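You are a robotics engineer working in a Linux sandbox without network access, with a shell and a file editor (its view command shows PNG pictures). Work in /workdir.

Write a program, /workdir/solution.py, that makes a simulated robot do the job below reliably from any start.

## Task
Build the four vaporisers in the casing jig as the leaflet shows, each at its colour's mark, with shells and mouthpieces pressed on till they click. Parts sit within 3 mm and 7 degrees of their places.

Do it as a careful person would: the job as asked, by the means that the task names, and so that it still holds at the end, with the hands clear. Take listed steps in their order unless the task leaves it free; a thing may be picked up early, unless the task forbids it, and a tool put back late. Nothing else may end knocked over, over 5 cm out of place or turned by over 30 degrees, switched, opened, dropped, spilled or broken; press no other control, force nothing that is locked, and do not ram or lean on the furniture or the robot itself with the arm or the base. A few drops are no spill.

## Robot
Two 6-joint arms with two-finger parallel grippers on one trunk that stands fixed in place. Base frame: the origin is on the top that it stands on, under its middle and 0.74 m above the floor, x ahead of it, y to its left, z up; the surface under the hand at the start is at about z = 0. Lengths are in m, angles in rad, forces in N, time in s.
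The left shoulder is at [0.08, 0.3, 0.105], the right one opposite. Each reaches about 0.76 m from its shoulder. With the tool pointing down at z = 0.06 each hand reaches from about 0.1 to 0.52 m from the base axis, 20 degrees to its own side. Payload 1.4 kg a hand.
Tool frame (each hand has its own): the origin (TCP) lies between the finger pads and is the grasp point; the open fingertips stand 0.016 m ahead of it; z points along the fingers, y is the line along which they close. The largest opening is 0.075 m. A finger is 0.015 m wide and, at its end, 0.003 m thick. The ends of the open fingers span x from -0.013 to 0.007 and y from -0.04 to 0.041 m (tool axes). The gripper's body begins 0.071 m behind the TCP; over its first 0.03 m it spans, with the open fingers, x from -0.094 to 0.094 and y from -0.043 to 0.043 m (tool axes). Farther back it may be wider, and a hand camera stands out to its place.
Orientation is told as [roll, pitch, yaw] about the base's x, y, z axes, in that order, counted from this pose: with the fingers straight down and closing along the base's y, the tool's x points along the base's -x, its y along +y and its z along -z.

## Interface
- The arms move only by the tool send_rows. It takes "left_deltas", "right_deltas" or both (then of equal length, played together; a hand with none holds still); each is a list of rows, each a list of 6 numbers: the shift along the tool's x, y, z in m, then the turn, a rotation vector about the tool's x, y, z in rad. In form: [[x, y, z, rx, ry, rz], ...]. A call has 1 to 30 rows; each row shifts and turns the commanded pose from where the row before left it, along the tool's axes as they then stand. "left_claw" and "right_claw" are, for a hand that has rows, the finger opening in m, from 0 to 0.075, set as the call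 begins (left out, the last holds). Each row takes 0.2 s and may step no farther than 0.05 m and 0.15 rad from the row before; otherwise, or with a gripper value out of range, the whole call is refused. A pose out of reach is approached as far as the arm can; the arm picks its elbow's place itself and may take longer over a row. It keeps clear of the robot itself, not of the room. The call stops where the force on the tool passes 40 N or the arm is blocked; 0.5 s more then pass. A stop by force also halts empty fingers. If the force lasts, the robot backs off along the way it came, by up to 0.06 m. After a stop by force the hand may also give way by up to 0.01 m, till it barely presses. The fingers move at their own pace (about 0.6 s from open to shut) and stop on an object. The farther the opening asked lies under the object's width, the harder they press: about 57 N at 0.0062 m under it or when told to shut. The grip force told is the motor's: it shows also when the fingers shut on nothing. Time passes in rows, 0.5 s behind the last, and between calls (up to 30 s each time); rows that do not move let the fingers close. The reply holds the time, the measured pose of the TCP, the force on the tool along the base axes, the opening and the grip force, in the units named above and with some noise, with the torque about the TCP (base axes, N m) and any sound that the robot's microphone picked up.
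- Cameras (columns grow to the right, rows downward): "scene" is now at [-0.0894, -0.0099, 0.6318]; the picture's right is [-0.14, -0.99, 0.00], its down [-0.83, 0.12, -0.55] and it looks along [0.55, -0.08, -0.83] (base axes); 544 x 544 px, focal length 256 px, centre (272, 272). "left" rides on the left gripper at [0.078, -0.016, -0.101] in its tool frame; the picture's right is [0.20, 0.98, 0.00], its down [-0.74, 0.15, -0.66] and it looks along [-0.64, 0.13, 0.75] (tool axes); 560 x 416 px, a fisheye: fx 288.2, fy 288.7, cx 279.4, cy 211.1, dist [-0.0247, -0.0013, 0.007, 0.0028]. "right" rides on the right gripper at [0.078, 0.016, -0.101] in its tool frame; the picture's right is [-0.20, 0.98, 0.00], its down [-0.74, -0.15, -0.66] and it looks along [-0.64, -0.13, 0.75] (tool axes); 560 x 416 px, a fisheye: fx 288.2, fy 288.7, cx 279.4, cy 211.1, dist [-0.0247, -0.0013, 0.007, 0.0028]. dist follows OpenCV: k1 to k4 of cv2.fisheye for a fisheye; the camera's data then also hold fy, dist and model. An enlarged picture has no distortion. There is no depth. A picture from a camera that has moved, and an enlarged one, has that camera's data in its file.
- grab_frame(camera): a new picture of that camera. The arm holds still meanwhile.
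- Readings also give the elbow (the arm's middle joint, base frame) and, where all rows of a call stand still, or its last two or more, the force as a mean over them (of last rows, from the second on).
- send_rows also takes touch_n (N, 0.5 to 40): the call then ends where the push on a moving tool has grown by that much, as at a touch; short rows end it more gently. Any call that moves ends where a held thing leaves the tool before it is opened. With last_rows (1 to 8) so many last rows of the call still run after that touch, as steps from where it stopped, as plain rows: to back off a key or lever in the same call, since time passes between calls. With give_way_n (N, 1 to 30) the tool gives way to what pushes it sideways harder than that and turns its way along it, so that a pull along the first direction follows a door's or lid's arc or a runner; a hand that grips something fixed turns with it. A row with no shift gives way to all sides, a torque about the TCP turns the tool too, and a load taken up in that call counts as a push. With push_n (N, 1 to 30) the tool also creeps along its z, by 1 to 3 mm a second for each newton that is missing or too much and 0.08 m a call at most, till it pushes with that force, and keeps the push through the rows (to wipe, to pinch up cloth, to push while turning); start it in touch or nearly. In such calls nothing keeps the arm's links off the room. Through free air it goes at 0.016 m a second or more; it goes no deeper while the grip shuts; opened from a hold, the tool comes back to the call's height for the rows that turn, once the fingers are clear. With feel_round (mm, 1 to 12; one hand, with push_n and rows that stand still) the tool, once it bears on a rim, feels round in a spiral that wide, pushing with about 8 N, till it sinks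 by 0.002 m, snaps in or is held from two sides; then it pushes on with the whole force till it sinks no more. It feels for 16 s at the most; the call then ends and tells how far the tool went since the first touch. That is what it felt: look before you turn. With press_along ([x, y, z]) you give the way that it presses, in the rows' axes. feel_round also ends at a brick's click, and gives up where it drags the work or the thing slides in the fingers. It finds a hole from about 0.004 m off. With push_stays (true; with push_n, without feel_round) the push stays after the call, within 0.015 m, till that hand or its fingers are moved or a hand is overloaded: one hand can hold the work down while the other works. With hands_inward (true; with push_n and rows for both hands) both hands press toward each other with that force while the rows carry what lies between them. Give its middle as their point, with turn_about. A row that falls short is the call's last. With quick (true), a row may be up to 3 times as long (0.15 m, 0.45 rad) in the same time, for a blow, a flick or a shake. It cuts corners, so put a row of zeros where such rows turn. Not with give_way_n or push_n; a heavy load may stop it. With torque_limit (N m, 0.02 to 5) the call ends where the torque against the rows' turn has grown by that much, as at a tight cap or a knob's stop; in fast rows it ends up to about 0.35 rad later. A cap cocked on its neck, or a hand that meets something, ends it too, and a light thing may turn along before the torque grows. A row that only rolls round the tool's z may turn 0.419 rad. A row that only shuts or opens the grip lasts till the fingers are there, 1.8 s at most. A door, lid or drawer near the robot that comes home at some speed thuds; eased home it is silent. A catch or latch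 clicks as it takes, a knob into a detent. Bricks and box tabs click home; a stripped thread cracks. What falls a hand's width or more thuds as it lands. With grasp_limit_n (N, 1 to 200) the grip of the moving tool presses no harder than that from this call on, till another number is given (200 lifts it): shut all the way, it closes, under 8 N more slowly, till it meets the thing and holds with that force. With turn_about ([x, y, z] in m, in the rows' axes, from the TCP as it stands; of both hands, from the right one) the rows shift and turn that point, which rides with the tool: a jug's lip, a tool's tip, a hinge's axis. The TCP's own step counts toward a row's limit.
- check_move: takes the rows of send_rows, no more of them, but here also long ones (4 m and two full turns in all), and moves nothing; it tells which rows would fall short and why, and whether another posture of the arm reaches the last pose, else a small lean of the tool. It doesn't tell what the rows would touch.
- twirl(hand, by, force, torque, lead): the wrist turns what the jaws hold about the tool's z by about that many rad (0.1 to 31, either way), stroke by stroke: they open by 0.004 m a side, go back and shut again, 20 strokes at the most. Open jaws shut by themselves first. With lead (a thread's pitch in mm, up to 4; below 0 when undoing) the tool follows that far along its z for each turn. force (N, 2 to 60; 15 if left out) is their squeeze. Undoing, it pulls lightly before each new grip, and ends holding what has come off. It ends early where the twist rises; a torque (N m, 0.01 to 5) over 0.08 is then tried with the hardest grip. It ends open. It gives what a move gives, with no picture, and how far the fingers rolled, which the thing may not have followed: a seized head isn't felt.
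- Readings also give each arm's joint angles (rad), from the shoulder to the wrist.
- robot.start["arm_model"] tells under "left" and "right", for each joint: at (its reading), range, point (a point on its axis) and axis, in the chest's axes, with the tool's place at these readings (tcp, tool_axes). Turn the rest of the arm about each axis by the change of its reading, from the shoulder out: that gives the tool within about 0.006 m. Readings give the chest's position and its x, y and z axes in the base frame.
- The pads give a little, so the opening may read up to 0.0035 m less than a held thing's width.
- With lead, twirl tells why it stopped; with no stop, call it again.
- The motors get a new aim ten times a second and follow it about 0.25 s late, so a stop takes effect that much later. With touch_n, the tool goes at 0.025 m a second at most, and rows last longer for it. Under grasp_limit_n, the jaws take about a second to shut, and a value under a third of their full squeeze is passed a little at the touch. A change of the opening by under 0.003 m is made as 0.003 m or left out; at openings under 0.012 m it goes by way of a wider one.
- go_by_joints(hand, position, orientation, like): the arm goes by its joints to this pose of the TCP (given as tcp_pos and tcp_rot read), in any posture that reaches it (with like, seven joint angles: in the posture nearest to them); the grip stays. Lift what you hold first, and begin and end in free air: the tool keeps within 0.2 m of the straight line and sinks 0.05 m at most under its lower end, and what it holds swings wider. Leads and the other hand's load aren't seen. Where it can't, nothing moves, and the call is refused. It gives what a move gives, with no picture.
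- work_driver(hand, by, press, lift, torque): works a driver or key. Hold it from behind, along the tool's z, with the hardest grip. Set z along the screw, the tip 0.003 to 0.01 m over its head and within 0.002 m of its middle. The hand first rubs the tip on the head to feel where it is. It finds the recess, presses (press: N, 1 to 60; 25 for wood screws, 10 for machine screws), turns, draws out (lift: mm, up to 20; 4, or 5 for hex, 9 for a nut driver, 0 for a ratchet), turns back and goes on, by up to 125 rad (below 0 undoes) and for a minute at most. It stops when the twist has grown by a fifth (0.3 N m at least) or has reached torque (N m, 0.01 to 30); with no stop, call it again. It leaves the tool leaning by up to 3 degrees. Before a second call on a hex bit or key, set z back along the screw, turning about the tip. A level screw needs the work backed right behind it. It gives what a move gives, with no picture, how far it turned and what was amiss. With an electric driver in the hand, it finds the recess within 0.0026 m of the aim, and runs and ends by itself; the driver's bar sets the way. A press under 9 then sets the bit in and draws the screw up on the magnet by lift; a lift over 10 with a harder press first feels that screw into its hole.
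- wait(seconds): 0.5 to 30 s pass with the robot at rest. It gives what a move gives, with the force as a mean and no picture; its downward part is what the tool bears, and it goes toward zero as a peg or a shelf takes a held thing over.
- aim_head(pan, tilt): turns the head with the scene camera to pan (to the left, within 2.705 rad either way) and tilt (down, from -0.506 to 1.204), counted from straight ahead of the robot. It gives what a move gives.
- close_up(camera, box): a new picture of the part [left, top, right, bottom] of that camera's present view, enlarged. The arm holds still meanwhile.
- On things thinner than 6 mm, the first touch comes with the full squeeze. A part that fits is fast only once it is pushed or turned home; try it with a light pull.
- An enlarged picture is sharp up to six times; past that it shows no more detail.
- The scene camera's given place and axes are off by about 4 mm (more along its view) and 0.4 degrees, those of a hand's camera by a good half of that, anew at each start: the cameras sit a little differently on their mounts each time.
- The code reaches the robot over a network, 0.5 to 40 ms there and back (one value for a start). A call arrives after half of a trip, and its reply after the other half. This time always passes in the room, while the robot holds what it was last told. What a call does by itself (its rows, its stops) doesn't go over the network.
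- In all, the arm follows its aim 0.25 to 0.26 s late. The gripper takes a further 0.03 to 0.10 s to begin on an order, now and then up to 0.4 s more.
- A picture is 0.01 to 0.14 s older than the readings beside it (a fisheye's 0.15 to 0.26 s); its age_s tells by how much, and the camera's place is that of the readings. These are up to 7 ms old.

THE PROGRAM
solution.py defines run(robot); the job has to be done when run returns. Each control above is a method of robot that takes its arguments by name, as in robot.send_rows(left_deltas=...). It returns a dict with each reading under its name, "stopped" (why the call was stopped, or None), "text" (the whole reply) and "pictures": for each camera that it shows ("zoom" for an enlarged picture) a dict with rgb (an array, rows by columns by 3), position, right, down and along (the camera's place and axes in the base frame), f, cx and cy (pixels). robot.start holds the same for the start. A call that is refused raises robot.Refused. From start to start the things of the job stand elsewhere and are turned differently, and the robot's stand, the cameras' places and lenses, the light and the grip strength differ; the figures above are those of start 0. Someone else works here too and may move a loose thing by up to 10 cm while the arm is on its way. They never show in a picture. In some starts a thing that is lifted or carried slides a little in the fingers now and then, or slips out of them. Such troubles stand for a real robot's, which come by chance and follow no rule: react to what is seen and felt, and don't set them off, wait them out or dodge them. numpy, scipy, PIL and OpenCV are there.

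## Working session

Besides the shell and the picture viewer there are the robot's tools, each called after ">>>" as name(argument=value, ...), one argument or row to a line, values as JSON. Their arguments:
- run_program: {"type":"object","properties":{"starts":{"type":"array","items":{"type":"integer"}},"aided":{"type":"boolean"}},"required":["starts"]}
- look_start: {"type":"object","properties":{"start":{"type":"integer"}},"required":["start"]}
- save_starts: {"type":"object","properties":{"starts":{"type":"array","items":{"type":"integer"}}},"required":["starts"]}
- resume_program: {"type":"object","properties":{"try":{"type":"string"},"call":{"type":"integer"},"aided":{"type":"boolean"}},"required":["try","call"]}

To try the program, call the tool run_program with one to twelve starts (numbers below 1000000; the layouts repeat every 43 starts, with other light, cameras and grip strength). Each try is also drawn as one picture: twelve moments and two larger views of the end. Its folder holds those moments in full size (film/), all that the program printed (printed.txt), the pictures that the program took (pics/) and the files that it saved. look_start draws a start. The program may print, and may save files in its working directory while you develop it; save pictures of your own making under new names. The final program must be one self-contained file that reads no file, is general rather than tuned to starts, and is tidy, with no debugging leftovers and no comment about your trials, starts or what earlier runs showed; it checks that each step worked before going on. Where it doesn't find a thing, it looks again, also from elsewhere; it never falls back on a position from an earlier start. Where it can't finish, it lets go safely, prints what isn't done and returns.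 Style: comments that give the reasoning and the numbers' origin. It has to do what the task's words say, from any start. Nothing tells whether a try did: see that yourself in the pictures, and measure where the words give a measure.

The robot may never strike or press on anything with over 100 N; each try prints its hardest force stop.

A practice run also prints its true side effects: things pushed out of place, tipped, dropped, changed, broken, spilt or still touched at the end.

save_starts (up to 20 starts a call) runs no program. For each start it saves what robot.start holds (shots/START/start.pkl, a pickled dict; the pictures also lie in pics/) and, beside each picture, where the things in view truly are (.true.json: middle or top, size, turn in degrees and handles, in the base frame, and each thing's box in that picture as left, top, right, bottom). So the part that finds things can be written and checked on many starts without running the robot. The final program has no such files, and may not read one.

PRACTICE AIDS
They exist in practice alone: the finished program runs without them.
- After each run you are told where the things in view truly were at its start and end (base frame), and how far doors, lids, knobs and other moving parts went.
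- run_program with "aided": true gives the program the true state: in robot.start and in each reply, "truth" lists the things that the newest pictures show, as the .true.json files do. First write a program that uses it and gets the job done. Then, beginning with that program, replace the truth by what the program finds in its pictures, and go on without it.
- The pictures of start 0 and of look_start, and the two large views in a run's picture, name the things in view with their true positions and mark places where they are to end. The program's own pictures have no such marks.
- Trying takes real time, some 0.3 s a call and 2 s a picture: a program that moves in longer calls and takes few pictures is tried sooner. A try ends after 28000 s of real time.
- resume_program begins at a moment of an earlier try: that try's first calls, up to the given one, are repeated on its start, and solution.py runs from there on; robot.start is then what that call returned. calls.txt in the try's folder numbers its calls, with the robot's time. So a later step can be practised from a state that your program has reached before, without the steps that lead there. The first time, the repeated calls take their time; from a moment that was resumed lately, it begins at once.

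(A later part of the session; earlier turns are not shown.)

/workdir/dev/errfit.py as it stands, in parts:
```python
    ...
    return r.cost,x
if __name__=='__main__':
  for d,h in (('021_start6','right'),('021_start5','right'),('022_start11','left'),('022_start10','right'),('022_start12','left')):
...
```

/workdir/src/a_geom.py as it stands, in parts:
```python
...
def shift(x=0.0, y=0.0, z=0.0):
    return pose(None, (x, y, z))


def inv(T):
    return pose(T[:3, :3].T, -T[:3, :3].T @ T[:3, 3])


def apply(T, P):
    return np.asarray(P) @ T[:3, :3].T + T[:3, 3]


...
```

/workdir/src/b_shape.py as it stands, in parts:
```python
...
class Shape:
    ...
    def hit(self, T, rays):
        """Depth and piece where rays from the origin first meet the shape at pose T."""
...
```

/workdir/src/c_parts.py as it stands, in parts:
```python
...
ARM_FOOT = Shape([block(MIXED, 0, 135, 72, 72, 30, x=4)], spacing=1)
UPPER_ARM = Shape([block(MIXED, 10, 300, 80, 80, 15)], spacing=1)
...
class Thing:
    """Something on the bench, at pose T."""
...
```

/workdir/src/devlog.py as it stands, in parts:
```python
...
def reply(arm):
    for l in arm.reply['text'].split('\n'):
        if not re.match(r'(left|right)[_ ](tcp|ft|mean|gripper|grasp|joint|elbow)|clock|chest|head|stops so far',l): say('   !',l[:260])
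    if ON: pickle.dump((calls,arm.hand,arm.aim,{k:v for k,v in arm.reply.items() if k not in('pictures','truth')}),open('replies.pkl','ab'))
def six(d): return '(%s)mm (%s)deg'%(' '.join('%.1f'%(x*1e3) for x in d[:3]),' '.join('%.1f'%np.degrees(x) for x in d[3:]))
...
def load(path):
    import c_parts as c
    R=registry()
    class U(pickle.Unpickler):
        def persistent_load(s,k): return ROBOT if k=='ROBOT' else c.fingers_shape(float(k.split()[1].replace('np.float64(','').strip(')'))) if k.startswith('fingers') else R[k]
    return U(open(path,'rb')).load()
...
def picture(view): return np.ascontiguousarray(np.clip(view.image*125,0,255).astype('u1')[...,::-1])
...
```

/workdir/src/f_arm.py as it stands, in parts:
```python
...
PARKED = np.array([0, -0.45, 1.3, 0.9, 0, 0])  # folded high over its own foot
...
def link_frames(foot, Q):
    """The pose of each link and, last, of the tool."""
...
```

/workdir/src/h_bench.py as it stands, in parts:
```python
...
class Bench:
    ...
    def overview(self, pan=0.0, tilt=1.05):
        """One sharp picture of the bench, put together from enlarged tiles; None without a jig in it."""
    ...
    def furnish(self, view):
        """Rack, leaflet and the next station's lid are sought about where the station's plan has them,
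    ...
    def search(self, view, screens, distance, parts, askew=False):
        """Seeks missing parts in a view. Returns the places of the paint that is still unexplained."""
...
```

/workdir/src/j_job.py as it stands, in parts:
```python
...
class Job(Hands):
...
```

```bash
cd /workdir; cat src/g_plan.py
```

```text
from f_arm import *  # DEV


# ---------------------------------------------------------------------------
# Planning: the robot as balls, routes between postures, and the choice of grips.
# ---------------------------------------------------------------------------
def finger_balls():
    """Balls (x, y, z, radius) that fill one finger; y counts from the opening."""
    sections, balls = np.array(FINGER[::-1], float).T, []
    for z, count in ((14.5, 4), (11, 5), (6, 5), (0, 5), (-8, 5), (-18, 5), (-30, 5), (-43, 5), (-58, 6)):
        x0, x1, y0, y1 = (np.interp(z, sections[0], column) for column in sections[1:])
        r = (y1 - y0) / 2
        balls += [(x, y0 + r, z, r) for x in np.linspace(x0 + r, x1 - r, count)]
    # The corners that meet the bench first when the hand leans.
    return np.array(balls + [(-8.4, 1.4, 15, 1), (6, 1.4, 15, 1), (6, 2, 8, 1.5), (-89, 12, -57, 7)]) * MM


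FINGER_BALLS = finger_balls()
# The gripper's body and motor, and the camera on its strut (y as for the right hand).
BODY_BALLS = np.array([(x, y, -86, 22) for x in (-76, -45, -13) for y in (-26, 0, 26)]
                      + [(-44, 0, -128, 34), (20, 4, -113, 15), (50, 10, -113, 15), (84, 18, -110, 19)]) * MM
# Link, and a ball in its frame. These and the following are fitted to where check_move finds the
# robot in its own way. The first five are turret and upper arm; the wrist begins with the tenth.
LINK_BALLS = [(0, (13, 0, -4), 59), (1, (0, 0, 41), 50), (1, (0, 0, 97), 40), (1, (0, 0, 145), 45), (1, (0, 0, 205), 48),
              (2, (0, 0, 0), 55), (2, (-55, 0, 20), 50), (2, (-57, 0, 90), 47), (2, (-58, 0, 165), 43),
              (3, (-3, 0, 6), 54), (3, (-40, 0, 60), 34), (3, (-75, 0, 80), 31), (4, (-3, 0, -7), 34)]
# The head's pole leans back from its foot between the arms.
POLE_BALLS = np.array([(0, 0, 22, 60), (-100, 0, 650, 90)] + [(39 - 0.4 * z, 0, z, 30 + z / 40) for z in range(65, 600, 35)]) * MM
# An arm's foot looks like a post on a thin plate, but is solid over the whole plate.
FOOT_BALLS = np.array([(60, 300 * side + y, 39, 47) for side in (1, -1) for y in (-72, 0, 72)]) * MM
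FEET = [Thing("foot", Shape([block(MIXED, 0, 68, 72, 204)], spacing=1), shift(0.06, 0.3 * side)) for side in (1, -1)]
FAR = 40 * MM  # more room than this counts as free


def hand_balls(opening, side):
    """The hand's balls in the tool's frame, for one opening or a stack of them."""
    finger = FINGER_BALLS + np.asarray(opening)[..., None, None] / 2 * [0, 1, 0, 0]
    body = np.broadcast_to(BODY_BALLS * [1, -side, 1, 1], finger.shape[:-2] + BODY_BALLS.shape)
    return np.concatenate([finger, finger * [1, -1, 1, 1], body], -2)


def placed(T, balls):
    """Balls moved by stacks of poses."""
    P = balls[..., :3] @ np.swapaxes(T[..., :3, :3], -1, -2) + T[..., None, :3, 3]
    return np.concatenate([P, np.broadcast_to(balls[..., 3:], P.shape[:-1] + (1,))], -1)


def arm_balls(foot, Q, hand):
    frames = link_frames(foot, Q)
    links = [placed(frames[link], np.array([[*at, r]]) * MM) for link, at, r in LINK_BALLS]
    return np.concatenate(links + [placed(frames[-1], hand)], -2)


def room_among(things, balls):
    """How far each ball is from the nearest thing, up to FAR."""
    flat = balls.reshape(-1, 4)
    P, r = np.ascontiguousarray(flat[:, :3]), flat[:, 3]
    room = np.full(len(P), FAR)
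    if len(P) and things:
        for thing in things:
            near = np.flatnonzero(cdist([thing.middle], P)[0] - r < thing.shape.radius + FAR)
            if len(near):
                distance = thing.shape.distance(apply(inv(thing.T), P[near])) - r[near]
                room[near] = np.minimum(room[near], distance)
    return room.reshape(balls.shape[:-1])


class Space:
    """What one arm has to keep clear of while the other is parked."""

    def __init__(self, arm, other, things, floor=0.0):
        self.arm, self.things, self.floor = arm, list(things), floor
        self.robot = np.vstack([FOOT_BALLS, POLE_BALLS, arm_balls(other.foot, PARKED, BODY_BALLS)])

    def from_robot(self, balls, slimmer=0.0):
        """How far the arm is from the rest of the robot, and its hand from its own upper arm. The balls
        overlap by 8 mm or so before anything meets."""
        P, r = balls[..., :3], balls[..., 3] - slimmer * (balls[..., 3] > 12 * MM)
        batches = np.array_split(P.reshape(-1, 3), 1 + r.size // BATCH)
        apart = np.concatenate([(cdist(B, self.robot[:, :3]) - self.robot[:, 3]).min(1) for B in batches]).reshape(r.shape) - r
        fold = np.linalg.norm(P[..., 9:, None, :] - P[..., None, :5, :], axis=-1) - r[..., 9:, None] - balls[..., None, :5, 3]
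        return np.minimum(apart[..., 2:].min(-1), fold.min((-1, -2))) + 8 * MM

    def rooms(self, Q, opening, load=None):
        """For each posture, the room to things and the room over the bench.

        `load` is the held shape with its pose in the tool's frame.
        """
        arm, hand = self.arm, hand_balls(opening, self.arm.side)
        # The robot's own guard goes by its readings, and takes all but the fingers for slimmer.
        as_read = arm_balls(arm.read_foot, arm.as_read(Q), hand)
        fingers = as_read[..., len(LINK_BALLS):-len(BODY_BALLS), :]
        guard = np.minimum(self.from_robot(as_read, 5 * MM), room_among(FEET, fingers).min(-1))
        if load is not None:
            points = apply(load[1], load[0].points[::len(load[0].points) // 70])
            hand = np.vstack([hand, np.c_[points, np.full(len(points), MM)]])
        balls = arm_balls(arm.foot, Q, hand)
        # Guard and feet are known to some 6 mm, and the robot is asked before each move. So that
        # much overlap still counts as a last bit of room.
        unsure = np.minimum(guard, room_among(FEET, balls[..., 2:, :]).min(-1))
        stout = balls.copy()  # the camera guides the hand; the links behind it are known to 10 mm only
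        stout[..., :len(LINK_BALLS), 3] += 10 * MM
        room = np.min([room_among(self.things, stout[..., 2:, :]).min(-1), self.from_robot(balls),
                       np.maximum(unsure, 1.8 * MM + 0.1 * unsure), arm.from_barred(Q) / 2], axis=0)
        return room, (balls[..., 5:, 2] - balls[..., 5:, 3]).min(-1) - self.floor

    def room(self, Q, opening, load=None):
        return np.minimum(*self.rooms(Q, opening, load))

    def route(self, start, goal, *how):
        """Postures, one per row, from start to goal. From behind its own foot, an arm may have to fold up first."""
        try:
            return self.roadmap(start, goal, *how)
        except Trouble:
            return np.vstack([self.roadmap(start, PARKED, *how), self.roadmap(PARKED, goal, *how)])

    def roadmap(self, start, goal, opening, load, rng):
        """The shortest free way over random postures between start and goal; its rows are short where room is scarce."""
        ends = np.array([start, goal])
        end_room = np.maximum(self.room(ends, opening, load), MM)
        raised = joints_for(self.arm.foot, np.array([shift(z=z) @ T for T in link_frames(self.arm.foot, ends)[-1]
                                                     for z in (0.02, 0.045, 0.08, 0.13)]))
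        edges = {}

        def edge(a, b):
            key = a.tobytes() + b.tobytes()
            if key not in edges:
                Q = np.linspace(a, b, 2 + int(norm((b - a) * REACH) / (12 * MM)))
                edges[key] = Q, self.room(Q, opening, load)
            return edges[key]

        # Corners are cut and the arm trails by some mm, so 25 mm is asked for, less near the ends.
        for care, count in ((1, 30), (1, 70), (0.6, 70), (0.3, 120)):
            share = rng.choice([0, 1, *rng.random(3)], (4 * count, 1))
            picks = start + share * (goal - start) + [0, -0.2, -0.15, 0, 0, 0] \
                + rng.normal(size=(4 * count, 6)) * 0.3 * rng.random((4 * count, 1)) ** 0.5 * count / 50
            picks = np.vstack([raised, picks, PARKED])
            picks = picks[np.isfinite(self.arm.strain(picks))]
            nodes = np.vstack([ends, picks[self.room(picks, opening, load) > 0.7 * care * end_room.min()][:count]])
            length = cdist(nodes * REACH, nodes * REACH) + 0.04
            for _ in range(3 * count):
                total, before = dijkstra(length, indices=1, return_predecessors=True)
                if np.isinf(total[0]):
                    break
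                stops = [0]
                while stops[-1] != 1:
                    stops.append(before[stops[-1]])
                for i, j in zip(stops, stops[1:]):
                    Q, room = edge(nodes[i], nodes[j])
                    away = cdist(Q * REACH, ends * REACH)
                    need = care * np.minimum((0.7 * end_room + 0.25 * away).min(1), 25 * MM)
                    if ((room < need) & (away.min(1) > 8 * MM)).any():
                        length[i, j] = length[j, i] = np.inf
                        break
                else:
                    legs = [edge(nodes[i], nodes[j]) for i, j in zip(stops, stops[1:])]
                    return self.timed(np.vstack([leg[0] for leg in legs]), np.concatenate([leg[1] for leg in legs]))
        raise Trouble(f"no free way for the {self.arm.hand} arm")

    def timed(self, Q, room):
        """A densely sampled way as rows, each within the interface's limits."""
        T = link_frames(self.arm.foot, Q)[-1]
        turn = Rotation.from_matrix(np.swapaxes(T[:-1, :3, :3], 1, 2) @ T[1:, :3, :3]).magnitude()
        rows = np.max([np.linalg.norm(np.diff(T[:, :3, 3], axis=0), axis=1) / 0.046, turn / 0.14,
                       np.linalg.norm(np.diff(Q, axis=0) * REACH, axis=1)
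                       / np.clip(1.6 * room[1:], 14 * MM, 64 * MM)], axis=0)
        clock = np.r_[0, np.cumsum(rows + 1e-9)]
        ticks = np.linspace(0, clock[-1], int(np.ceil(clock[-1])) + 1)[1:]
        return np.array([np.interp(ticks, clock, q) for q in Q.T]).T

    def vantages(self, point, distances, rng, count=2500):
        """Free postures from which the hand's camera sees the point beyond the fingers. Near an arm's
        foot there are few; then a flatter, farther view will do, with the point off the picture's middle."""
        arm, found = self.arm, np.zeros((0, 6))
        for bold in (0, 0.5, 1, 1, 1):
            sight = -unit(rng.normal(size=(count, 3)) * [1, 1, 0] * (0.5 + 0.4 * bold) + UP)
            right = unit(np.cross(sight, rng.normal(size=(count, 3))))
            C = np.zeros((count, 4, 4)) + np.eye(4)
            # The fingers fill the picture's lower half, so the point is kept some 18 degrees above its middle.
            turns = (rng.uniform(-1, 1, (count, 3)) * [10, 30, 0] * bold - [18, 0, 0]) * DEG
            C[:, :3, :3] = np.stack([right, np.cross(sight, right), sight], -1) @ Rotation.from_rotvec(turns).as_matrix()
            C[:, :3, 3] = point - sight * rng.uniform(distances[0], distances[1] + 0.1 * bold, (count, 1))
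            Q = joints_for(arm.foot, C @ inv(arm.mount))
            keep = np.flatnonzero(arm.strain(Q) < 0.3 + 0.6 * bold)[:200]
            Q, eye = Q[keep], C[keep, :3, 3]
            ray = point + np.linspace(0.2, 0.9, 12)[:, None, None] * (eye - point)
            clear = room_among(self.things, np.dstack([ray, np.zeros(ray.shape[:2])])).min(0) > 10 * MM
            robot = np.vstack([self.robot[len(FOOT_BALLS):], arm_balls(arm.foot, PARKED, BODY_BALLS)[:1]])
            clear &= (np.linalg.norm(ray[:, :, None] - robot[:, :3], axis=-1) > robot[:, 3] - 10 * MM).all((0, 2))
            if clear.any():
                found = np.vstack([found, Q[clear][self.room(Q[clear], arm.opening) > 22 * MM]])
            if len(found) >= 12:
                break
        return found


TIP = FINGER[0][0] * MM  # the fingertips, ahead of the TCP
BACK = 32 * MM  # from this far back the hand looks at a part, and so far it withdraws
LIFT = 25 * MM
HOVER = 14 * MM  # over what a part goes onto, the hand first looks from this height
# In degrees; see grips_of. At arm's length, only a narrow band of them both reaches and clears the bench.
SLANTS = tuple(sign * slant for slant in (15, 23, 27, 30, 45) for sign in (-1, 1))
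SPARES = ((7 * MM, 0.0), (4 * MM, 0.25), (2.2 * MM, 0.9))  # room between finger and part, and its cost


def lifted(tool, by, cornered):
    """The tool raised with what it has gripped. Out of a corner it leaves by the way that it came, if that is steep."""
    return np.where(cornered & (tool[..., 2:3, 2:3] < -0.7), tool @ shift(z=-by), shift(z=by) @ tool)


class Grips:
    """Ways to hold a part: poses G of the tool in the part's frame, the widths between the jaws,
    the heights in the part that they close on, and what each costs."""

    def __init__(self, G, width, height, cost):
        self.G, self.width, self.height, self.cost = G, width, height, cost
        self.lean = np.arccos(np.clip(-G[:, 2, 2], -1, 1))
        self.family = np.unique(G[:, :3, :3].round(3).reshape(-1, 9) + 0.0, axis=0, return_inverse=True)[1].ravel()

    def plus(self, G, width, height, cost):
        """These grips and, after them, some more."""
        return Grips(np.r_[self.G, G], np.r_[self.width, width], np.r_[self.height, height], np.r_[self.cost, cost])


@functools.lru_cache
def grips_of(kind, slants=(0,), offsets=(0,)):
    """A hold is (axis that the fingers close along, width, heights of its middle, cost, bites),
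    a bite being how far the tips pass that middle. The tool may come from any side about the axis.
    With a slant, in degrees about the part's z, they close on its rounded corners instead; with an
    offset, in mm, beside its middle."""
    holds = {CAP: [(1, 24, [7.5], -0.4, [0.5]), (0, 38, [7.5], 0, [0.5]),
                   (1, 19.5, [14.5], 1.4, [1, 0]), (0, 33.7, [14.5], 1.8, [1, 0])],
             CORE: [(1, 18.4, [57, 63], 0, [8, 4, 1.5]), (0, 31.6, [57, 63], 0.4, [8, 4, 1.5])],
             SHELL: [(1, 24, [60, 48, 36], 0, [7, 3]), (0, 38, [60, 66, 48, 36], 0.4, [7, 3])],
             SEAL: [(1, 9.6, [10.5], 0, [4, 2, 0.5]), (0, 16, [10.5], 0.4, [4, 2, 0.5]),
                    (0, 32.2, [1.5], 1, [2.5, 1])],
             MOUTHPIECE: [(1, 10.4, [26.8], 0, [4, 2]), (0, 23, [24.5], 2, [4, 2]),
                          (0, 38, [9], 0.3, [6, 4, 2]), (1, 24, [9], 0.5, [2, 0.5])]}
    found, shape = [], next(iter(kind.shapes.values()))
    for (axis, width, heights, cost, bites), slant, offset in itertools.product(holds[kind], slants, offsets):
        if slant and axis:
            continue
        corners = next(p for p in shape.pieces if p.span[0] < heights[0] * MM < p.span[1]).corners / MM
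        width += np.ptp(corners @ rz(slant * DEG)[:, axis]) - np.ptp(corners[:, axis])
        cost += bool(slant) * (1 + abs(slant) / 60) + abs(offset) / 5
        beside = offset * MM * rz(slant * DEG)[:, 1 - axis]
        for height, bite, angle, flip in itertools.product(heights, bites, np.arange(-180, 180, 6) * DEG, (1, -1)):
            y = flip * rz(slant * DEG)[:, axis]
            z = -rot(y * angle) @ UP
            G = pose(np.array([np.cross(y, z), y, z]).T, beside + height * MM * UP + (bite * MM - TIP) * z)
            # Fingers that go 1 mm too deep must still not meet a wider piece of the part.
            balls = placed(G @ shift(z=MM), hand_balls((width + 0.8) * MM, 1))
            if (shape.distance(balls[:, :3]) > balls[:, 3]).all():
                shallow = 0.8 * (max(bites) - bite) / max(max(bites) - min(bites), 1)
                found.append((G, width * MM, height * MM, cost + shallow + 0.02 * abs(height - heights[0])))
    return Grips(*(np.array(column) for column in zip(*found)))


class Move:
    """One carry: which arm takes the part with which grip, and in which pose it lets it go.

    `rest` is the pose that the part then settles in on the bench, None if it is built in.
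    """

    def __init__(self, cost=np.inf, planner=None, arm=None, grip=0, target=None, release=0.0, rest=None):
        self.cost, self.arm, self.target, self.rest = cost, arm, target, rest
        self.begun = False  # the part stands on its seat already, and is not to be lifted
        if planner:
            self.part, self.cornered, grips = planner.part, planner.cornered, planner.grips
            self.G, self.width, self.height = grips.G[grip], grips.width[grip], grips.height[grip]
            self.opening, self.release = self.width + 2 * planner.picks[arm][1][grip], self.width + 2 * release


def cheapest(moves):
    return min(moves, key=lambda move: move.cost, default=Move())


class Planner:
    """Chooses grips and, where one grip will not do, places to set the part down between them.

    Costs come as one number for each grip, inf where that grip cannot be had.
    """

    REGRIP = 1.5  # the cost of setting a part down and taking it again

    def __init__(self, arms, things, part, zone, taken=None):
        """Where a hand already holds the part, `taken` is the move that it took it with."""
        self.arms, self.part, self.zone, self.grips = arms, part, zone, grips_of(part.kind)
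        self.holder = next((arm for arm in arms if arm.held is part), None)
        if self.holder:  # the grip that it has now cannot be taken anew
            self.grips = self.grips.plus([inv(self.holder.in_hand)], taken.width, taken.height, np.inf)
        self.things = [t for t in things if t is not part]
        self.jig = next(t for t in things if t.shape is JIG)
        self.spaces = {arm: Space(arm, other, self.things) for arm, other in zip(arms, arms[::-1])}
        self.cornered = False
        self.picks = self.ways_to_pick()
        # Close to a wall or to an arm's foot, worse grips will have to do.
        for bearable, slants, offsets in ((2.5, SLANTS, (0,)), (4, (0, *SLANTS), (-4, 4))):
            if self.cheapest_pick() > bearable:
                self.cornered = True
                self.add_grips(grips_of(part.kind, slants, offsets))

    def add_grips(self, more):
        """Adds those of many more grips that can be had on the part as it is."""
        known, self.grips = self.grips, more
        can = np.isfinite([cost for cost, _ in self.ways_to_pick().values()]).any(0)
        self.grips = known.plus(more.G[can], more.width[can], more.height[can], more.cost[can])
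        self.picks = self.ways_to_pick()

    def above_bench(self, T):
        """Which grips keep the hand off the bench, with the part at T."""
        up, shut = T[2] @ self.grips.G, hand_balls(0.0, 1)  # the way up in the tool's axes, and the tool's height
        heights = up[:, :3] @ shut[:, :3].T + up[:, 3:] - shut[:, 3]
        heights[:, :-len(BODY_BALLS)] -= np.abs(up[:, 1:2]) * self.grips.width[:, None] / 2  # opened, one finger is lower
        return heights.min(1) > 1.2 * MM

    def rate(self, arm, T, wanted=True, rise=LIFT, cornered=False):
        """The cost of each wanted grip on the part at T, and the spare opening that it has there."""
        cost, spare = np.full(len(self.grips.G), np.inf), np.zeros(len(self.grips.G))
        every = np.flatnonzero(wanted & self.above_bench(T))
        for index in np.array_split(every, 1 + len(every) // 100):  # in batches, to spare memory
            tool = T @ self.grips.G[index]
            stops = [tool, tool @ shift(z=-BACK / 3), tool @ shift(z=-BACK),
                     lifted(tool, rise / 2, cornered), lifted(tool, rise, cornered)]
            Q = joints_for(arm.foot, np.array(stops))
            strain = arm.strain(Q).max(0)
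            again = np.isfinite(strain)
            for extra, price in SPARES:
                index, Q, strain = index[again], Q[:, again], strain[again]
                if len(index) == 0:
                    break
                room, floor = (r.min(0) for r in self.spaces[arm].rooms(Q, self.grips.width[index] + 2 * extra))
                now = (price + strain + 2 * ramp(-room, -7 * MM, -MM) ** 2 + 2 * ramp(-room, -2 * MM, -1.2 * MM)
                       + 0.5 * ramp(-floor, -3 * MM, -MM))
                better = (room > 1.2 * MM) & (floor > MM) & (now < cost[index])
                cost[index[better]], spare[index[better]] = now[better], extra
                again = (room < 7 * MM) & (room > -8 * MM)
        return cost, spare

    def ways_to_pick(self):
        """For each arm, the cost of each grip on the part as it is, and the spare opening for it."""
        picks, G = {}, self.grips.G
        for arm in self.arms:
            if self.holder:
                picks[arm] = np.where(np.isinf(self.grips.cost) & (arm is self.holder), 0, np.inf), np.zeros(len(G))
                continue
            cost, spare = self.rate(arm, self.part.T, cornered=self.cornered)
            for failed in (grip for hand, grip in self.part.failed if hand is arm):
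                cost += 1.5 * ramp((G[:, :3, :3] * failed[:3, :3]).sum((1, 2)), 2.6, 3)  # like it within 37 degrees
            picks[arm] = cost + self.grips.cost, spare
        return picks

    def cheapest_pick(self):
        return min(cost.min() for cost, _ in self.picks.values())

    def can_pick(self):
        return np.isfinite(self.cheapest_pick())

    def builds(self, seats):
        """(arm, seat, costs, spares) for each arm and each way round that the part may sit."""
        kind, builds = self.part.kind, []
        # Fingers that hold a mouthpiece by its body land on the shell's rim before it has clicked.
        wanted = (self.grips.lean < kind.lean) & (self.grips.height > kind.clicks * (kind.lips[-1] + 10 * MM))
        for arm, T in itertools.product(self.arms, seats):
            cost, spare = self.rate(arm, shift(z=kind.drop) @ T, wanted, kind.rise + HOVER)
            # The wrist is soft: a push goes straight down only if the wrist stands over the part.
            wrist = levers(link_frames(arm.foot, joints_for(arm.foot, T @ self.grips.G)), T[:3, 3])[:, 3:, 2]
            builds.append((arm, T, cost + np.nan_to_num(wrist ** 2).sum(1) / kind.lever ** 2, spare))
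        return builds

    def spots(self):
        """Free places on the bench, the roomiest first, with what each costs."""
        xy = np.stack(np.meshgrid(np.arange(0.1, 0.48, 0.015), np.arange(-0.5, 0.5, 0.015)), -1).reshape(-1, 2)
        xy = xy[[self.zone((x, y, 0), 40 * MM) for x, y in xy]]
        room = room_among(self.things, np.c_[xy, np.full(len(xy), 5 * MM), np.full(len(xy), 28 * MM)])
        chosen = []
        for i in np.argsort(-room, kind="stable")[:(room > 0).sum()]:
            if np.linalg.norm(xy[chosen] - xy[i], axis=1).min(initial=1) > 0.05:
                chosen.append(i)
        # Short carries are the safer ones.
        way = sum(np.linalg.norm(xy[chosen] - t.middle[:2], axis=1) for t in (self.part, self.jig))
        return xy[chosen], 0.6 * (1 - room[chosen] / FAR) + 0.7 * (way - norm((self.part.middle - self.jig.middle)[:2]))

    def places(self):
        """Poses to let the part go in, the poses that it then comes to rest in, and their costs."""
        kind, shape, found = self.part.kind, self.part.shape, []
        xy, prices = self.spots()
        # Where it has no room to be turned, it can be carried off just as it lies.
        rests = [R @ rz(turn) for R, _ in kind.rests for turn in (0, np.pi)[:1 + kind.symmetric]]
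        now = max(rests, key=lambda R: R[2] @ self.part.T[2, :3])
        new = all(R[2] @ now[2] < 0.99 for R, _, _ in kind.ways_down)
        for R, tilt, price in kind.ways_down + [(now, 0.0, 1.0)] * new:
            if R[2] @ now[2] > 0.99:  # such carries must not go on for ever
                price += 0.4 * self.part.carries
            # From its narrow side it is turned up lengthwise; that way it rights itself from farther.
            lengthwise = abs(now[2, 0]) > 0.5 and R[2, 2] > 0.99
            tipped = ry(1.3 * tilt) if lengthwise else rx(tilt)
            held, down = resting(shape, tipped @ R, np.zeros(2)), resting(shape, R, np.zeros(2))
            edge = shape.corners[np.argmin(shape.corners @ held[2, :3])]  # it rocks back on this
            down[:2, 3] += (apply(held, edge) - apply(down, edge))[:2] * [lengthwise, not lengthwise]
            for (x, y), extra in zip(xy, prices):
                for yaw in np.arange(0, 360, 30) * DEG:
                    T = pose(rz(yaw), (x, y, 0))
                    found.append((T @ held, T @ down, price + extra))
        return [np.array(column) for column in zip(*found)]

    def table(self, arm, places):
        """The cost of each grip at each of many places, with no look at the things around.

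        Grips that differ only by some millimetres along the part are reckoned as one.
        """
        table = np.full((len(places), len(self.grips.G)), np.inf, np.float32)
        tilts = np.round(places[:, 2, :3], 3)
        for tilt in np.unique(tilts, axis=0):
            rows = np.flatnonzero((tilts == tilt).all(1))
            usable = np.flatnonzero(self.above_bench(places[rows[0]]))
            _, first, same = np.unique(self.grips.family[usable], return_index=True, return_inverse=True)
            for some in np.array_split(rows, 1 + len(rows) // 40):
                tool = places[some, None] @ self.grips.G[usable[first]]
                strain = arm.strain(joints_for(arm.foot, np.array([tool, tool @ shift(z=-BACK)]))).max(0)
                table[np.ix_(some, usable)] = strain[:, same]
        return table

    def by_way_of(self, builds=None, away_from=()):
        """The best move to a free place, with what it costs to go on from there to the `builds`."""
        held, down, price = self.places
        price = price + self.REGRIP + sum(6 * ramp(-np.linalg.norm((down[:, :3, 3] - P)[:, :2], axis=1), -0.17, -0.1)
                                          for P in away_from)
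        puts = {arm: self.table(arm, held) for arm in self.arms}
        onward, after = {}, 0.0
        if builds:
            takes = {arm: self.table(arm, down) + self.grips.cost for arm in self.arms}
            onward = {arm: np.min([cost for a, _, cost, _ in builds if a is arm], axis=0) for arm in self.arms}
            for further in (True, True, False):  # it may have to be set down twice more
                after = np.min([(takes[arm] + onward[arm]).min(1) for arm in self.arms], axis=0)
                if further:
                    onward = {arm: np.minimum(onward[arm], (puts[arm] + (price + after + 1)[:, None]).min(0))
                              for arm in self.arms}
        hoped = np.min([(puts[arm] + self.picks[arm][0]).min(1) for arm in self.arms], axis=0) + price + after
        best = Move()
        for tried in range(80):
            k = hoped.argmin()
            if hoped[k] >= best.cost - 0.2 or (tried > 10 and np.isfinite(best.cost)):
                break
            rest = np.inf if builds else 0
            for arm, cost in onward.items():
                hope = takes[arm][k] + cost
                wanted = np.isfinite(hope) & (hope <= np.sort(hope)[50])
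                rest = min(rest, (self.rate(arm, down[k], wanted)[0] + self.grips.cost + cost).min())
            for arm in self.arms if np.isfinite(rest) else ():
                cost = self.picks[arm][0]
                hope = puts[arm][k] + cost
                put, release = self.rate(arm, held[k], np.isfinite(hope) & (hope <= np.sort(hope)[50]))
                total = cost + put + price[k] + rest
                i = total.argmin()
                best = cheapest([best, Move(total[i], self, arm, i, held[k], release[i], down[k])])
            # What was wrong with this place is likely to be wrong with its neighbours, too.
            hoped += 0.15 * (np.linalg.norm(held[:, :3, 3] - held[k, :3, 3], axis=1) < 0.04)
            hoped[k] = np.inf
        return best

    def straight_in(self, builds):
        """The best move that builds the part in with one grip."""
        moves = []
        for arm, T, cost, release in builds:
            total = self.picks[arm][0] + cost
            i = total.argmin()
            moves.append(Move(total[i], self, arm, i, T, release[i]))
        return cheapest(moves)

    def to_seat(self, seats):
        """The first move of the best way to build the part in; its cost is inf if there is none."""
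        if not self.can_pick():
            return Move()
        builds = self.builds(seats)
        move = self.straight_in(builds)
        if move.cost > self.REGRIP + 1 and any(np.isfinite(cost).any() for _, _, cost, _ in builds):
            return cheapest([move, self.by_way_of(builds)])
        return move

    def aside(self, seats, away_from=()):
        """The best move to a free place; if it can be, one from which the part can be built in later."""
        if not self.can_pick():
            return Move()
        move = self.by_way_of(self.builds(seats), away_from)
        return move if np.isfinite(move.cost) else self.by_way_of(None, away_from)
```

```bash
cd /workdir; grep -n -E "aim_head|close_up" runs/040_start40/calls.txt | head -40 | cut -c1-150; ls runs/040_start40/pics | head -60 | tr '\n' ' '; echo; grep -c . runs/040_start39/calls.txt; grep -n -E "aim_head" runs/040_start39/calls.txt | cut -c1-100 | head -40
```

```text
1:1 0.1 s close_up
3:3 3.2 s close_up
5:5 7.0 s aim_head
7:7 7.2 s close_up
8:8 7.2 s close_up
9:9 7.3 s close_up
10:10 7.3 s close_up
11:11 7.3 s close_up
12:12 7.4 s close_up
13:13 7.4 s close_up
14:14 7.4 s close_up
17:17 31.6 s close_up
21:21 35.0 s close_up
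22:22 35.1 s close_up
25:25 42.9 s close_up
28:28 46.1 s close_up
31:31 48.4 s close_up
36:36 57.9 s close_up
40:40 65.0 s close_up
41:41 65.2 s close_up
45:45 73.5 s close_up
48:48 76.2 s close_up
51:51 80.0 s close_up
54:54 82.0 s close_up
57:57 93.1 s close_up
61:61 106.7 s close_up
66:66 116.8 s close_up
69:69 121.5 s close_up
72:72 126.1 s close_up
75:75 128.5 s close_up
78:78 132.6 s close_up
81:81 134.9 s close_up
84:84 140.4 s close_up
87:87 150.2 s close_up
92:92 155.1 s close_up
95:95 158.7 s close_up
97:97 160.3 s close_up
107:107 169.6 s close_up
110:110 174.4 s close_up
115:115 179.2 s close_up
000_left.json 000_left.png 000_right.json 000_right.png 000_scene.json 000_scene.png 001_zoom.json 001_zoom.png 003_zoom.json 003_zoom.png 007_scene.json 007_scene.png 008_zoom.json 008_zoom.png 009_zoom.json 009_zoom.png 010_zoom.json 010_zoom.png 011_zoom.json 011_zoom.png 012_zoom.json 012_zoom.png 013_zoom.json 013_zoom.png 014_zoom.json 014_zoom.png 015_zoom.json 015_zoom.png 019_zoom.json 019_zoom.png 020_left.json 020_left.png 024_zoom.json 024_zoom.png 025_zoom.json 025_zoom.png 029_zoom.json 029_zoom.png 032_zoom.json 032_zoom.png 036_zoom.json 036_zoom.png 042_zoom.json 042_zoom.png 043_right.json 043_right.png 047_zoom.json 047_zoom.png 048_zoom.json 048_zoom.png 053_zoom.json 053_zoom.png 056_zoom.json 056_zoom.png 060_zoom.json 060_zoom.png 063_zoom.json 063_zoom.png 068_zoom.json 068_zoom.png 
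872
5:5 7.1 s aim_head
162:162 210.5 s aim_head
293:293 350.2 s aim_head
382:382 475.0 s aim_head
543:543 696.7 s aim_head
562:562 719.2 s aim_head
579:579 748.4 s aim_head
598:598 774.5 s aim_head
683:683 899.2 s aim_head
863:863 1117.7 s aim_head
```

```bash
cd /workdir; cat dev/plantest.py dev/scenetest.py | head -120; grep -n "^LID\|^LEAFLET" -A1 src/*.py; grep -n "def take" -A62 src/i_hands.py; sed -n 500,562p runs/040_start39/calls.txt | tr '\n' ';'; ls runs/040_start39/pics/*scene.png; ls runs/040_start40/pics/*scene.png
```

```text
import sys; sys.path.insert(0,'/workdir/src')
from g_plan import *
import pickle,time,os; ONLY=os.environ.get('ONLY')
np.set_printoptions(precision=2,suppress=True,linewidth=200)
class R: start=pickle.load(open('/workdir/shots/0/start.pkl','rb'))
arms=[Arm(R,h) for h in ('left','right')]
def fixtures(J,rack):
    return [Thing('jig',JIG,J),Thing('rack',RACK,rack),Thing('leaflet',LEAFLET,J@shift(0,0.212)),Thing('lid',LID,J@shift(-.42,.045)),
     Thing('wall',Shape([block(MIXED,0,900,100,1400)],spacing=1),J@shift(0.57,0)),Thing('wall',Shape([block(MIXED,0,900,1800,100)],spacing=1),J@shift(0,0.46)),
     Thing('pole',Shape([block(MIXED,0,45,110,110,54)],spacing=1),shift(0.005))]
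for k in STEPS: grips_of(k)
print()
for s in [int(a) for a in sys.argv[1:]]:
    lay=pickle.load(open(f'/tmp/lay{s}.pkl','rb')); J=lay['J']; parts=new_parts()
    for p,T in zip(parts,lay["parts"]): p.T=None if T is None else shift(z=max(0,-apply(T,p.shape.corners)[:,2].min()))@T
    fx=fixtures(J,lay['rack']); print('start',s,J[:2,3]); t=time.time()
    for kind in STEPS:
        out=[]
        for n,p in enumerate([p for p in parts if p.kind is kind]):
            seat=J@shift((n-1.5)*PITCH*MM,0,PLATE*MM+kind.level)
            txt=''
            for _ in range(4):
                if p.T is None: txt='none'; break
                if ONLY and ONLY not in p.name: break
                m=Planner(arms,fx+[q for q in parts if q.T is not None],p,lambda P,m:(lambda x,y,_:-0.37+m<x<0.52-m and y+m<(0.225 if abs(x)<0.21+m else 0.4))(*apply(inv(J),P))).to_seat([seat,seat@HALF_TURN][:1+kind.symmetric])
                if np.isinf(m.cost): txt+=' FAIL%s t%.0f'%(p.middle[:2],np.arccos(p.T[2,2])/DEG); break
                txt+='%s%.1f w%.0f a%.0f'%(m.arm.hand[0],m.cost,m.width/MM,np.arccos(-m.G[2,2])/DEG)
                if m.rest is None: break
                txt+='>t%.0f>'%(np.arccos(np.clip(m.target[2,2],-1,1))/DEG); p.T=m.rest
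            p.T=seat; out.append(txt)
        print('  ',kind.name[:5],' | '.join(out))
    print('   time %.0f'%(time.time()-t))
"""scenetest.py: the first scene picture of each start, searched anew and compared with what was found then"""
import sys,glob,re,time; sys.path[:0]=['/workdir/src','/workdir/dev']
import devlog as dev
from j_job import *
from viz import sheet
runs={}
for d in sorted(glob.glob('/workdir/runs/0[1-9]*_start*')):
    try: t=open(d+'/dev.txt').read()
    except OSError: continue
    m=re.search(r'#(\d+) scene; missing',t); ck=sorted(glob.glob(d+'/ck*.pkl'))
    if m and ck and int(d.split('/')[-1][:3])>=18 and 'jig support' in t[:m.start()] and int(m.group(1))==3: runs[int(d.split('start')[1])]=(d,ck[0])
want=[int(a) for a in sys.argv[1:]] or sorted(runs); ims=[]
for s in want:
    if s not in runs: continue
    d,ck=runs[s]
    try: job=dev.load(ck)[0]; _,view,old,screens=dev.load(d+'/fits/003.pkl')
    except Exception as e: print(s,'cannot load',e); continue
    job.parts=new_parts(); job.furnish(view); t=time.time()
    hints=job.search(view,screens,0.75,job.parts)
    msg=[]
    for p in job.parts:
        c=[o for o in old if o.name==p.name and o.T is not None]
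        if p.T is None: msg.append('MISSING '+p.name+('' if len(c)<sum(q.name==p.name for q in old) else ' (was found)'))
        elif not c or min(norm(o.middle-p.middle) for o in c)>3*MM: msg.append('new %s %s'%(p.name,(p.middle*1e3).round()))
    print(s,'%.0fs'%(time.time()-t),'leaflet',(apply(inv(job.jig.T),job.leaflet.T[:3,3])[:2]*1e3).round(),'rack',(apply(inv(job.jig.T),job.furniture[1].T[:3,3])[:2]*1e3).round(),'lid',(apply(inv(job.jig.T),job.furniture[3].T[:3,3])[:2]*1e3).round(),msg,len(hints),flush=True)
    im=dev.picture(view)
    for p in job.furniture[:4]:
        for u,v in Outline(view,p.shape,inv(view.C)@p.T,most=200).uv: cv2.circle(im,(int(u),int(v)),3,(255,0,255),-1)
    cv2.imwrite('/tmp/sc%d.jpg'%s,im[:im.shape[0]//2])
src/c_parts.py:107:LEAFLET = Shape([Piece(WHITE, ring(0, 424, 190, y=95), ring(258, 424, 4, y=152))], spacing=6 * MM)
src/c_parts.py:108:LID_HANDLE = block(BLUE, 90, 111.3, 15.3, 55.2, 4)
src/c_parts.py:109:LID = Shape([LID_HANDLE, filler(0, 92, 118, 200)], spacing=6 * MM)
src/c_parts.py-110-POLE_FOOT = Shape([block(MIXED, 0, 45, 110, 110, 54)], spacing=1)
105:    def take(self, move):
106-        """Grips and lifts a part; leaves it alone if it turns out to lie otherwise than was planned for."""
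107-        arm, part, planned = move.arm, move.part, move.part.T
108-        arm.work, part.clicked = part, part.clicked and move.begun
109-        tool = planned @ move.G
110-        try:
111-            if move.cornered:  # the robot's guard reckons with the opening as it is
112-                arm.stay(opening=move.opening)
113-            self.go(arm, tool @ shift(z=-BACK), tool, lifted(tool, LIFT, move.cornered), opening=move.opening)
114-        except Barred:
115-            return
116-        self.sight(arm, part)
117-        if not within(planned, part.T, part.shape.centre, 7 * MM, 9):
118-            return
119-        tool = part.T @ move.G
120-        blocked = (arm.line(tool @ shift(z=-0.8 * BACK), tool @ shift(z=-2 * MM), step=8 * MM) or arm.leans
121-                   or arm.settle(tool, 0.7 * MM))
122-        if not blocked:
123-            pinched = inv(arm.tool) @ part.T @ shift(z=move.height)
124-            dev.say("   closing", dev.six(gap(inv(move.G), inv(arm.tool) @ part.T)), arm.force)  # DEV
125-            arm.stay(opening=0.0, grasp_limit_n=part.kind.squeeze)
126-        width = arm.read("gripper_width")
127-        dev.say("   width %.1f of %.1f" % (width / MM, move.width / MM), arm.read("grasp_force"), arm.force)  # DEV
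128-        slant = wrap(np.arctan2(move.G[1, 1], move.G[0, 1]), np.pi)
129-        turned = 5 * DEG < abs(slant) < 85 * DEG and width < 0.75 * move.width
130-        if blocked or not move.width / (3 if turned else 2) < width < move.width + 3 * MM:
131-            arm.stay(opening=move.opening)
132-            arm.line(arm.tool @ shift(z=-BACK), step=8 * MM, rest=1)
133-            part.doubt = part.doubt + spread([2, 2, 0], [0, 0, 2])
134-            raise Trouble(f"the fingers did not get hold of the {part.name}")
135-        # The jaws have centred the part and squared it up between them.
136-        meant = inv(move.G) @ shift(z=move.height)
137-        arm.gripped = nudge(meant, gap(meant, pinched) * [1, 0, 1, 0, 1, 0]) @ shift(z=-move.height)
138-        if turned:  # gripped at a slant, it has swung round till its flat sides lie on the pads
139-            arm.gripped, move.width = arm.gripped @ pose(rz(slant - np.sign(slant) * np.pi / 2)), width + MM
140-        arm.held, arm.in_hand, arm.seen_well = part, arm.gripped, 0.0
141-        if not move.begun:
142-            arm.line(lifted(arm.tool, LIFT, move.cornered), step=8 * MM, rest=1)
143-            if not self.check_load(arm):
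144-                raise Trouble(f"the {part.name} does not sit in the fingers as it should")
145-
146-    @staticmethod
147-    def let_go(move):
148-        arm = move.arm
149-        move.part.T, arm.held = arm.carried, None
150-        arm.stay(opening=move.release)
151-        if arm.read("gripper_width") < move.release - 2 * MM:  # a finger bears on something and would drag it along
152-            arm.stay(opening=move.width + 2 * MM)
153-        arm.line(arm.tool @ shift(z=-BACK), step=8 * MM, rest=1)
154-
155-    def set_down(self, move):
156-        """Lowers the held part till it touches, lets it go, and sees how it has come to rest."""
157-        arm, part = move.arm, move.part
158-        tool = move.target @ inv(arm.in_hand)
159-        self.go(arm, shift(z=LIFT) @ tool, tool)
160-        height = 3 * MM if self.check_load(arm) else LIFT
161-        if self.shifted(move):
162-            return
163-        dev.checkpoint("over place " + part.name, self)  # DEV
164-        over = shift(z=height) @ move.target @ inv(arm.in_hand)
165-        if not (arm.line(over, step=8 * MM) or arm.leans or arm.settle(over, 1.5 * MM)):
166-            arm.sink(arm.tool, np.arange(2 * MM, height + 12 * MM, 1.5 * MM), 2.5)
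167-        arm.ease()
500 634.2 s send_rows;501 635.0 s send_rows;502 637.5 s send_rows;503 637.5 s close_up;504 638.4 s send_rows;505 639.5 s send_rows;506 640.5 s send_rows;507 641.4 s send_rows;508 642.4 s send_rows;509 643.3 s send_rows;510 644.2 s send_rows;511 645.2 s send_rows;512 646.3 s send_rows;513 647.5 s send_rows;514 648.6 s send_rows;515 649.8 s send_rows;516 650.7 s send_rows;517 652.4 s send_rows;518 652.5 s close_up;519 657.7 s send_rows;520 658.1 s check_move;521 661.2 s send_rows;522 661.2 s close_up;523 668.8 s check_move;524 671.8 s send_rows;525 671.8 s close_up;526 673.2 s send_rows;527 673.9 s send_rows;528 675.5 s send_rows;529 677.0 s send_rows;530 677.1 s close_up;531 677.6 s check_move;532 680.1 s send_rows;533 680.1 s close_up;534 681.4 s send_rows;535 682.3 s send_rows;536 683.2 s send_rows;537 684.0 s send_rows;538 684.9 s send_rows;539 686.7 s send_rows;540 686.7 s close_up;541 692.4 s check_move;542 695.7 s send_rows;543 696.7 s aim_head;544 696.8 s grab_frame;545 696.8 s close_up;546 696.9 s close_up;547 696.9 s close_up;548 696.9 s close_up;549 697.0 s close_up;550 697.0 s close_up;551 697.1 s close_up;552 697.1 s close_up;553 698.7 s check_move;554 702.4 s send_rows;555 702.5 s close_up;556 708.0 s send_rows;557 708.1 s check_move;558 710.2 s send_rows;559 710.3 s close_up;560 715.0 s check_move;561 718.2 s send_rows;562 719.2 s aim_head;runs/040_start39/pics/000_scene.png
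runs/040_start39/pics/007_scene.png
runs/040_start39/pics/187_scene.png
runs/040_start39/pics/327_scene.png
runs/040_start39/pics/421_scene.png
runs/040_start39/pics/589_scene.png
runs/040_start39/pics/608_scene.png
runs/040_start39/pics/625_scene.png
runs/040_start39/pics/644_scene.png
runs/040_start39/pics/731_scene.png
runs/040_start39/pics/915_scene.png
runs/040_start40/pics/000_scene.png
runs/040_start40/pics/007_scene.png
runs/040_start40/pics/1017_scene.png
runs/040_start40/pics/187_scene.png
runs/040_start40/pics/232_scene.png
runs/040_start40/pics/276_scene.png
runs/040_start40/pics/320_scene.png
runs/040_start40/pics/464_scene.png
runs/040_start40/pics/734_scene.png
runs/040_start40/pics/839_scene.png
```

```bash
cd /workdir; export OMP_NUM_THREADS=1 OPENBLAS_NUM_THREADS=1; cat runs/040_start39/pics/589_scene.json | head -c 600; echo; cat > dev/replay.py <<'EOF'
"""replay.py DIR N..: the overview that begins with scene picture N, searched anew"""
import sys,glob,json,pickle,time; sys.path[:0]=['/workdir/src','/workdir/dev']
import devlog as dev
from j_job import *
np.set_printoptions(precision=3,suppress=True,linewidth=200)
class Fake:
    Refused=RuntimeError
    start=pickle.load(open('/workdir/shots/0/start.pkl','rb'))
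    def __init__(s,d,n): s.files=[f for f in sorted(glob.glob(d+'/pics/*.png'),key=lambda f:int(f.split('/')[-1].split('_')[0])) if int(f.split('/')[-1].split('_')[0])>=n]
    def pic(s):
        f=s.files.pop(0); j=json.load(open(f[:-3]+'json')); j={k:(np.array(v) if isinstance(v,list) else v) for k,v in j.items()}
        j['rgb']=cv2.imread(f)[...,::-1].copy(); return j
    def aim_head(s,**k): pass
    def grab_frame(s,**k): return {'pictures':{'scene':s.pic()}}
    def close_up(s,**k): return {'pictures':{'zoom':s.pic()}}
def replay(d,n):
    job=Job(Fake(d,n)); view=job.overview(); job.furnish(view)
    screens=[job.base[0]]
    for arm in job.arms:
        screens+=[Thing("foot", ARM_FOOT, shift(*arm.read_foot[:2, 3])),Thing("upper arm", UPPER_ARM, link_frames(arm.foot, PARKED)[1])]
    hints=job.search(view,screens,0.75,job.parts)
    return job,view,screens,hints
if __name__=='__main__':
    for n in sys.argv[2:]:
        job,view,screens,hints=replay(sys.argv[1],int(n))
        print(n,'jig',job.jig.T[:2,3],'lid',apply(inv(job.jig.T),job.furniture[3].T[:3,3]),'hints',[h[:2] for h in hints])
        for p in job.parts:
            if p.T is None: print('   MISSING',p.name)
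            elif 'purple' in p.name or 'blue' in p.name: print('  ',p.name,p.middle,'z',p.T[:3,2],'x',p.T[:3,0])
        cv2.imwrite(f'/tmp/ov{n}.jpg',dev.picture(view))
EOF
(timeout 100 python3 dev/replay.py runs/040_start39 421 > /tmp/a1.txt 2>&1 & timeout 100 python3 dev/replay.py runs/040_start39 589 > /tmp/a2.txt 2>&1 & timeout 100 python3 dev/replay.py runs/040_start40 7 > /tmp/a3.txt 2>&1 & timeout 100 python3 dev/replay.py runs/040_start39 327 > /tmp/a4.txt 2>&1 & wait); tail -n 22 /tmp/a[1-4].txt; nproc
```

```text
{"position": [-0.0929, -0.0001, 0.6273], "right": [-0.0019, -1.0, 0.0], "down": [-0.8676, 0.0016, -0.4972], "along": [0.4972, -0.0009, -0.8676], "f": 253.7, "cx": 272.0, "cy": 272.0, "age_s": 0.113}
==> /tmp/a1.txt <==
421 jig [ 0.304 -0.108] lid [-0.419  0.046 -0.   ] hints [array([ 0.299, -0.015]), array([ 0.291, -0.071]), array([ 0.298, -0.137]), array([ 0.298, -0.198]), array([ 0.269, -0.198]), array([ 0.354, -0.088]), array([ 0.208, -0.313]), array([-0.047,  0.027])]
   MISSING red end cap
   MISSING yellow end cap
   MISSING blue end cap
   MISSING purple end cap
   MISSING core
   blue shell [0.355 0.014 0.012] z [-0.227  0.974 -0.   ] x [-0.974 -0.227  0.007]
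   purple shell [ 0.195 -0.291  0.013] z [0.901 0.432 0.029] x [-0.432  0.902 -0.009]
   MISSING top seal
   blue mouthpiece [ 0.404 -0.291  0.016] z [-0.     0.001  1.   ] x [-0.047  0.999 -0.001]
   purple mouthpiece [ 0.289 -0.454  0.01 ] z [-0.933  0.035 -0.359] x [-0.035 -0.999 -0.007]

==> /tmp/a2.txt <==
Traceback (most recent call last):
  File "/workdir/dev/replay.py", line 25, in <module>
    job,view,screens,hints=replay(sys.argv[1],int(n))
                           ~~~~~~^^^^^^^^^^^^^^^^^^^^
  File "/workdir/dev/replay.py", line 17, in replay
    job=Job(Fake(d,n)); view=job.overview(); job.furnish(view)
                                             ~~~~~~~~~~~^^^^^^
  File "/workdir/src/h_bench.py", line 177, in furnish
    fit = max((locate(view, shape, self.jig.T @ shift(x + aside * play * MM, y), prior, slack=2 * play * MM)
  File "/workdir/src/h_bench.py", line 177, in <genexpr>
    fit = max((locate(view, shape, self.jig.T @ shift(x + aside * play * MM, y), prior, slack=2 * play * MM)
                                   ^^^^^^^^^^
AttributeError: 'NoneType' object has no attribute 'T'

==> /tmp/a3.txt <==
7 jig [ 0.302 -0.012] lid [-0.421  0.046  0.   ] hints [array([0.113, 0.094])]
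   MISSING blue end cap
   MISSING purple end cap
   blue shell [0.246 0.175 0.012] z [ 0.982 -0.19  -0.009] x [0.19  0.982 0.001]
   purple shell [0.405 0.298 0.012] z [-0.933  0.361 -0.004] x [-0.361 -0.933  0.006]
   blue mouthpiece [ 0.401 -0.172  0.01 ] z [ 0.444  0.82  -0.362] x [-0.878  0.478  0.007]
   purple mouthpiece [ 0.354 -0.269  0.01 ] z [ 0.277 -0.892 -0.358] x [ 0.955  0.297 -0.002]

==> /tmp/a4.txt <==
327 jig [ 0.304 -0.108] lid [-0.419  0.046 -0.   ] hints [array([ 0.299, -0.015]), array([ 0.298, -0.076]), array([ 0.298, -0.137]), array([ 0.298, -0.198]), array([ 0.269, -0.198])]
   MISSING red end cap
   MISSING yellow end cap
   MISSING blue end cap
   MISSING purple end cap
   blue shell [0.354 0.014 0.012] z [-0.224  0.975 -0.004] x [-0.975 -0.224  0.006]
   purple shell [0.387 0.111 0.012] z [-0.882  0.471 -0.011] x [-0.471 -0.882  0.007]
   blue mouthpiece [ 0.404 -0.291  0.016] z [0.005 0.001 1.   ] x [-0.017  1.    -0.   ]
   purple mouthpiece [ 0.289 -0.454  0.01 ] z [-0.932  0.031 -0.361] x [-0.03  -1.    -0.009]
1
```

```bash
cd /workdir; export OMP_NUM_THREADS=1; ls runs/040_start39/pics/*.png | sed 's/.*\///' | awk -F_ '$1>=385 && $1<=420 || $1>=570 && $1<=660' | tr '\n' ' '; python3 - <<'EOF'
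import cv2,glob,numpy as np
fs=sorted(glob.glob('runs/040_start39/pics/*.png'),key=lambda f:int(f.split('/')[-1].split('_')[0]))
n=lambda f:int(f.split('/')[-1].split('_')[0])
import json
sel=[]
for f in fs:
    j=json.load(open(f[:-3]+'json'))
    if j['position'][2]<0.55 and (335<=n(f)<=420 or 572<=n(f)<=665):
        p=np.array(j['position']); a=np.array(j['along']); hit=p-a*p[2]/a[2]
        if np.hypot(hit[0]-0.2,hit[1]+0.29)<0.12: sel.append(f)
print([n(f) for f in sel])
ims=[]
for f in sel[:20]:
    im=cv2.resize(cv2.imread(f),(300,240)); cv2.putText(im,str(n(f)),(5,20),0,0.7,(0,255,255),2); ims.append(im)
while len(ims)%5: ims.append(ims[0]*0)
cv2.imwrite('/tmp/m.png',np.vstack([np.hstack(ims[i:i+5]) for i in range(0,len(ims),5)]))
EOF
```

```text
388_zoom.png 391_zoom.png 403_zoom.png 404_zoom.png 405_zoom.png 410_zoom.png 411_zoom.png 412_zoom.png 416_zoom.png 417_zoom.png 574_zoom.png 577_zoom.png 584_zoom.png 589_scene.png 590_zoom.png 591_zoom.png 592_zoom.png 593_zoom.png 594_zoom.png 595_zoom.png 596_zoom.png 597_zoom.png 600_zoom.png 604_zoom.png 608_scene.png 609_zoom.png 610_zoom.png 611_zoom.png 612_zoom.png 613_zoom.png 614_zoom.png 615_zoom.png 616_zoom.png 619_zoom.png 625_scene.png 626_zoom.png 627_zoom.png 628_zoom.png 629_zoom.png 630_zoom.png 631_zoom.png 632_zoom.png 633_zoom.png 636_zoom.png 640_zoom.png 644_scene.png 645_zoom.png 646_zoom.png 647_zoom.png 648_zoom.png 649_zoom.png 650_zoom.png 651_zoom.png 652_zoom.png 655_zoom.png 658_zoom.png [600, 604, 640]
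```

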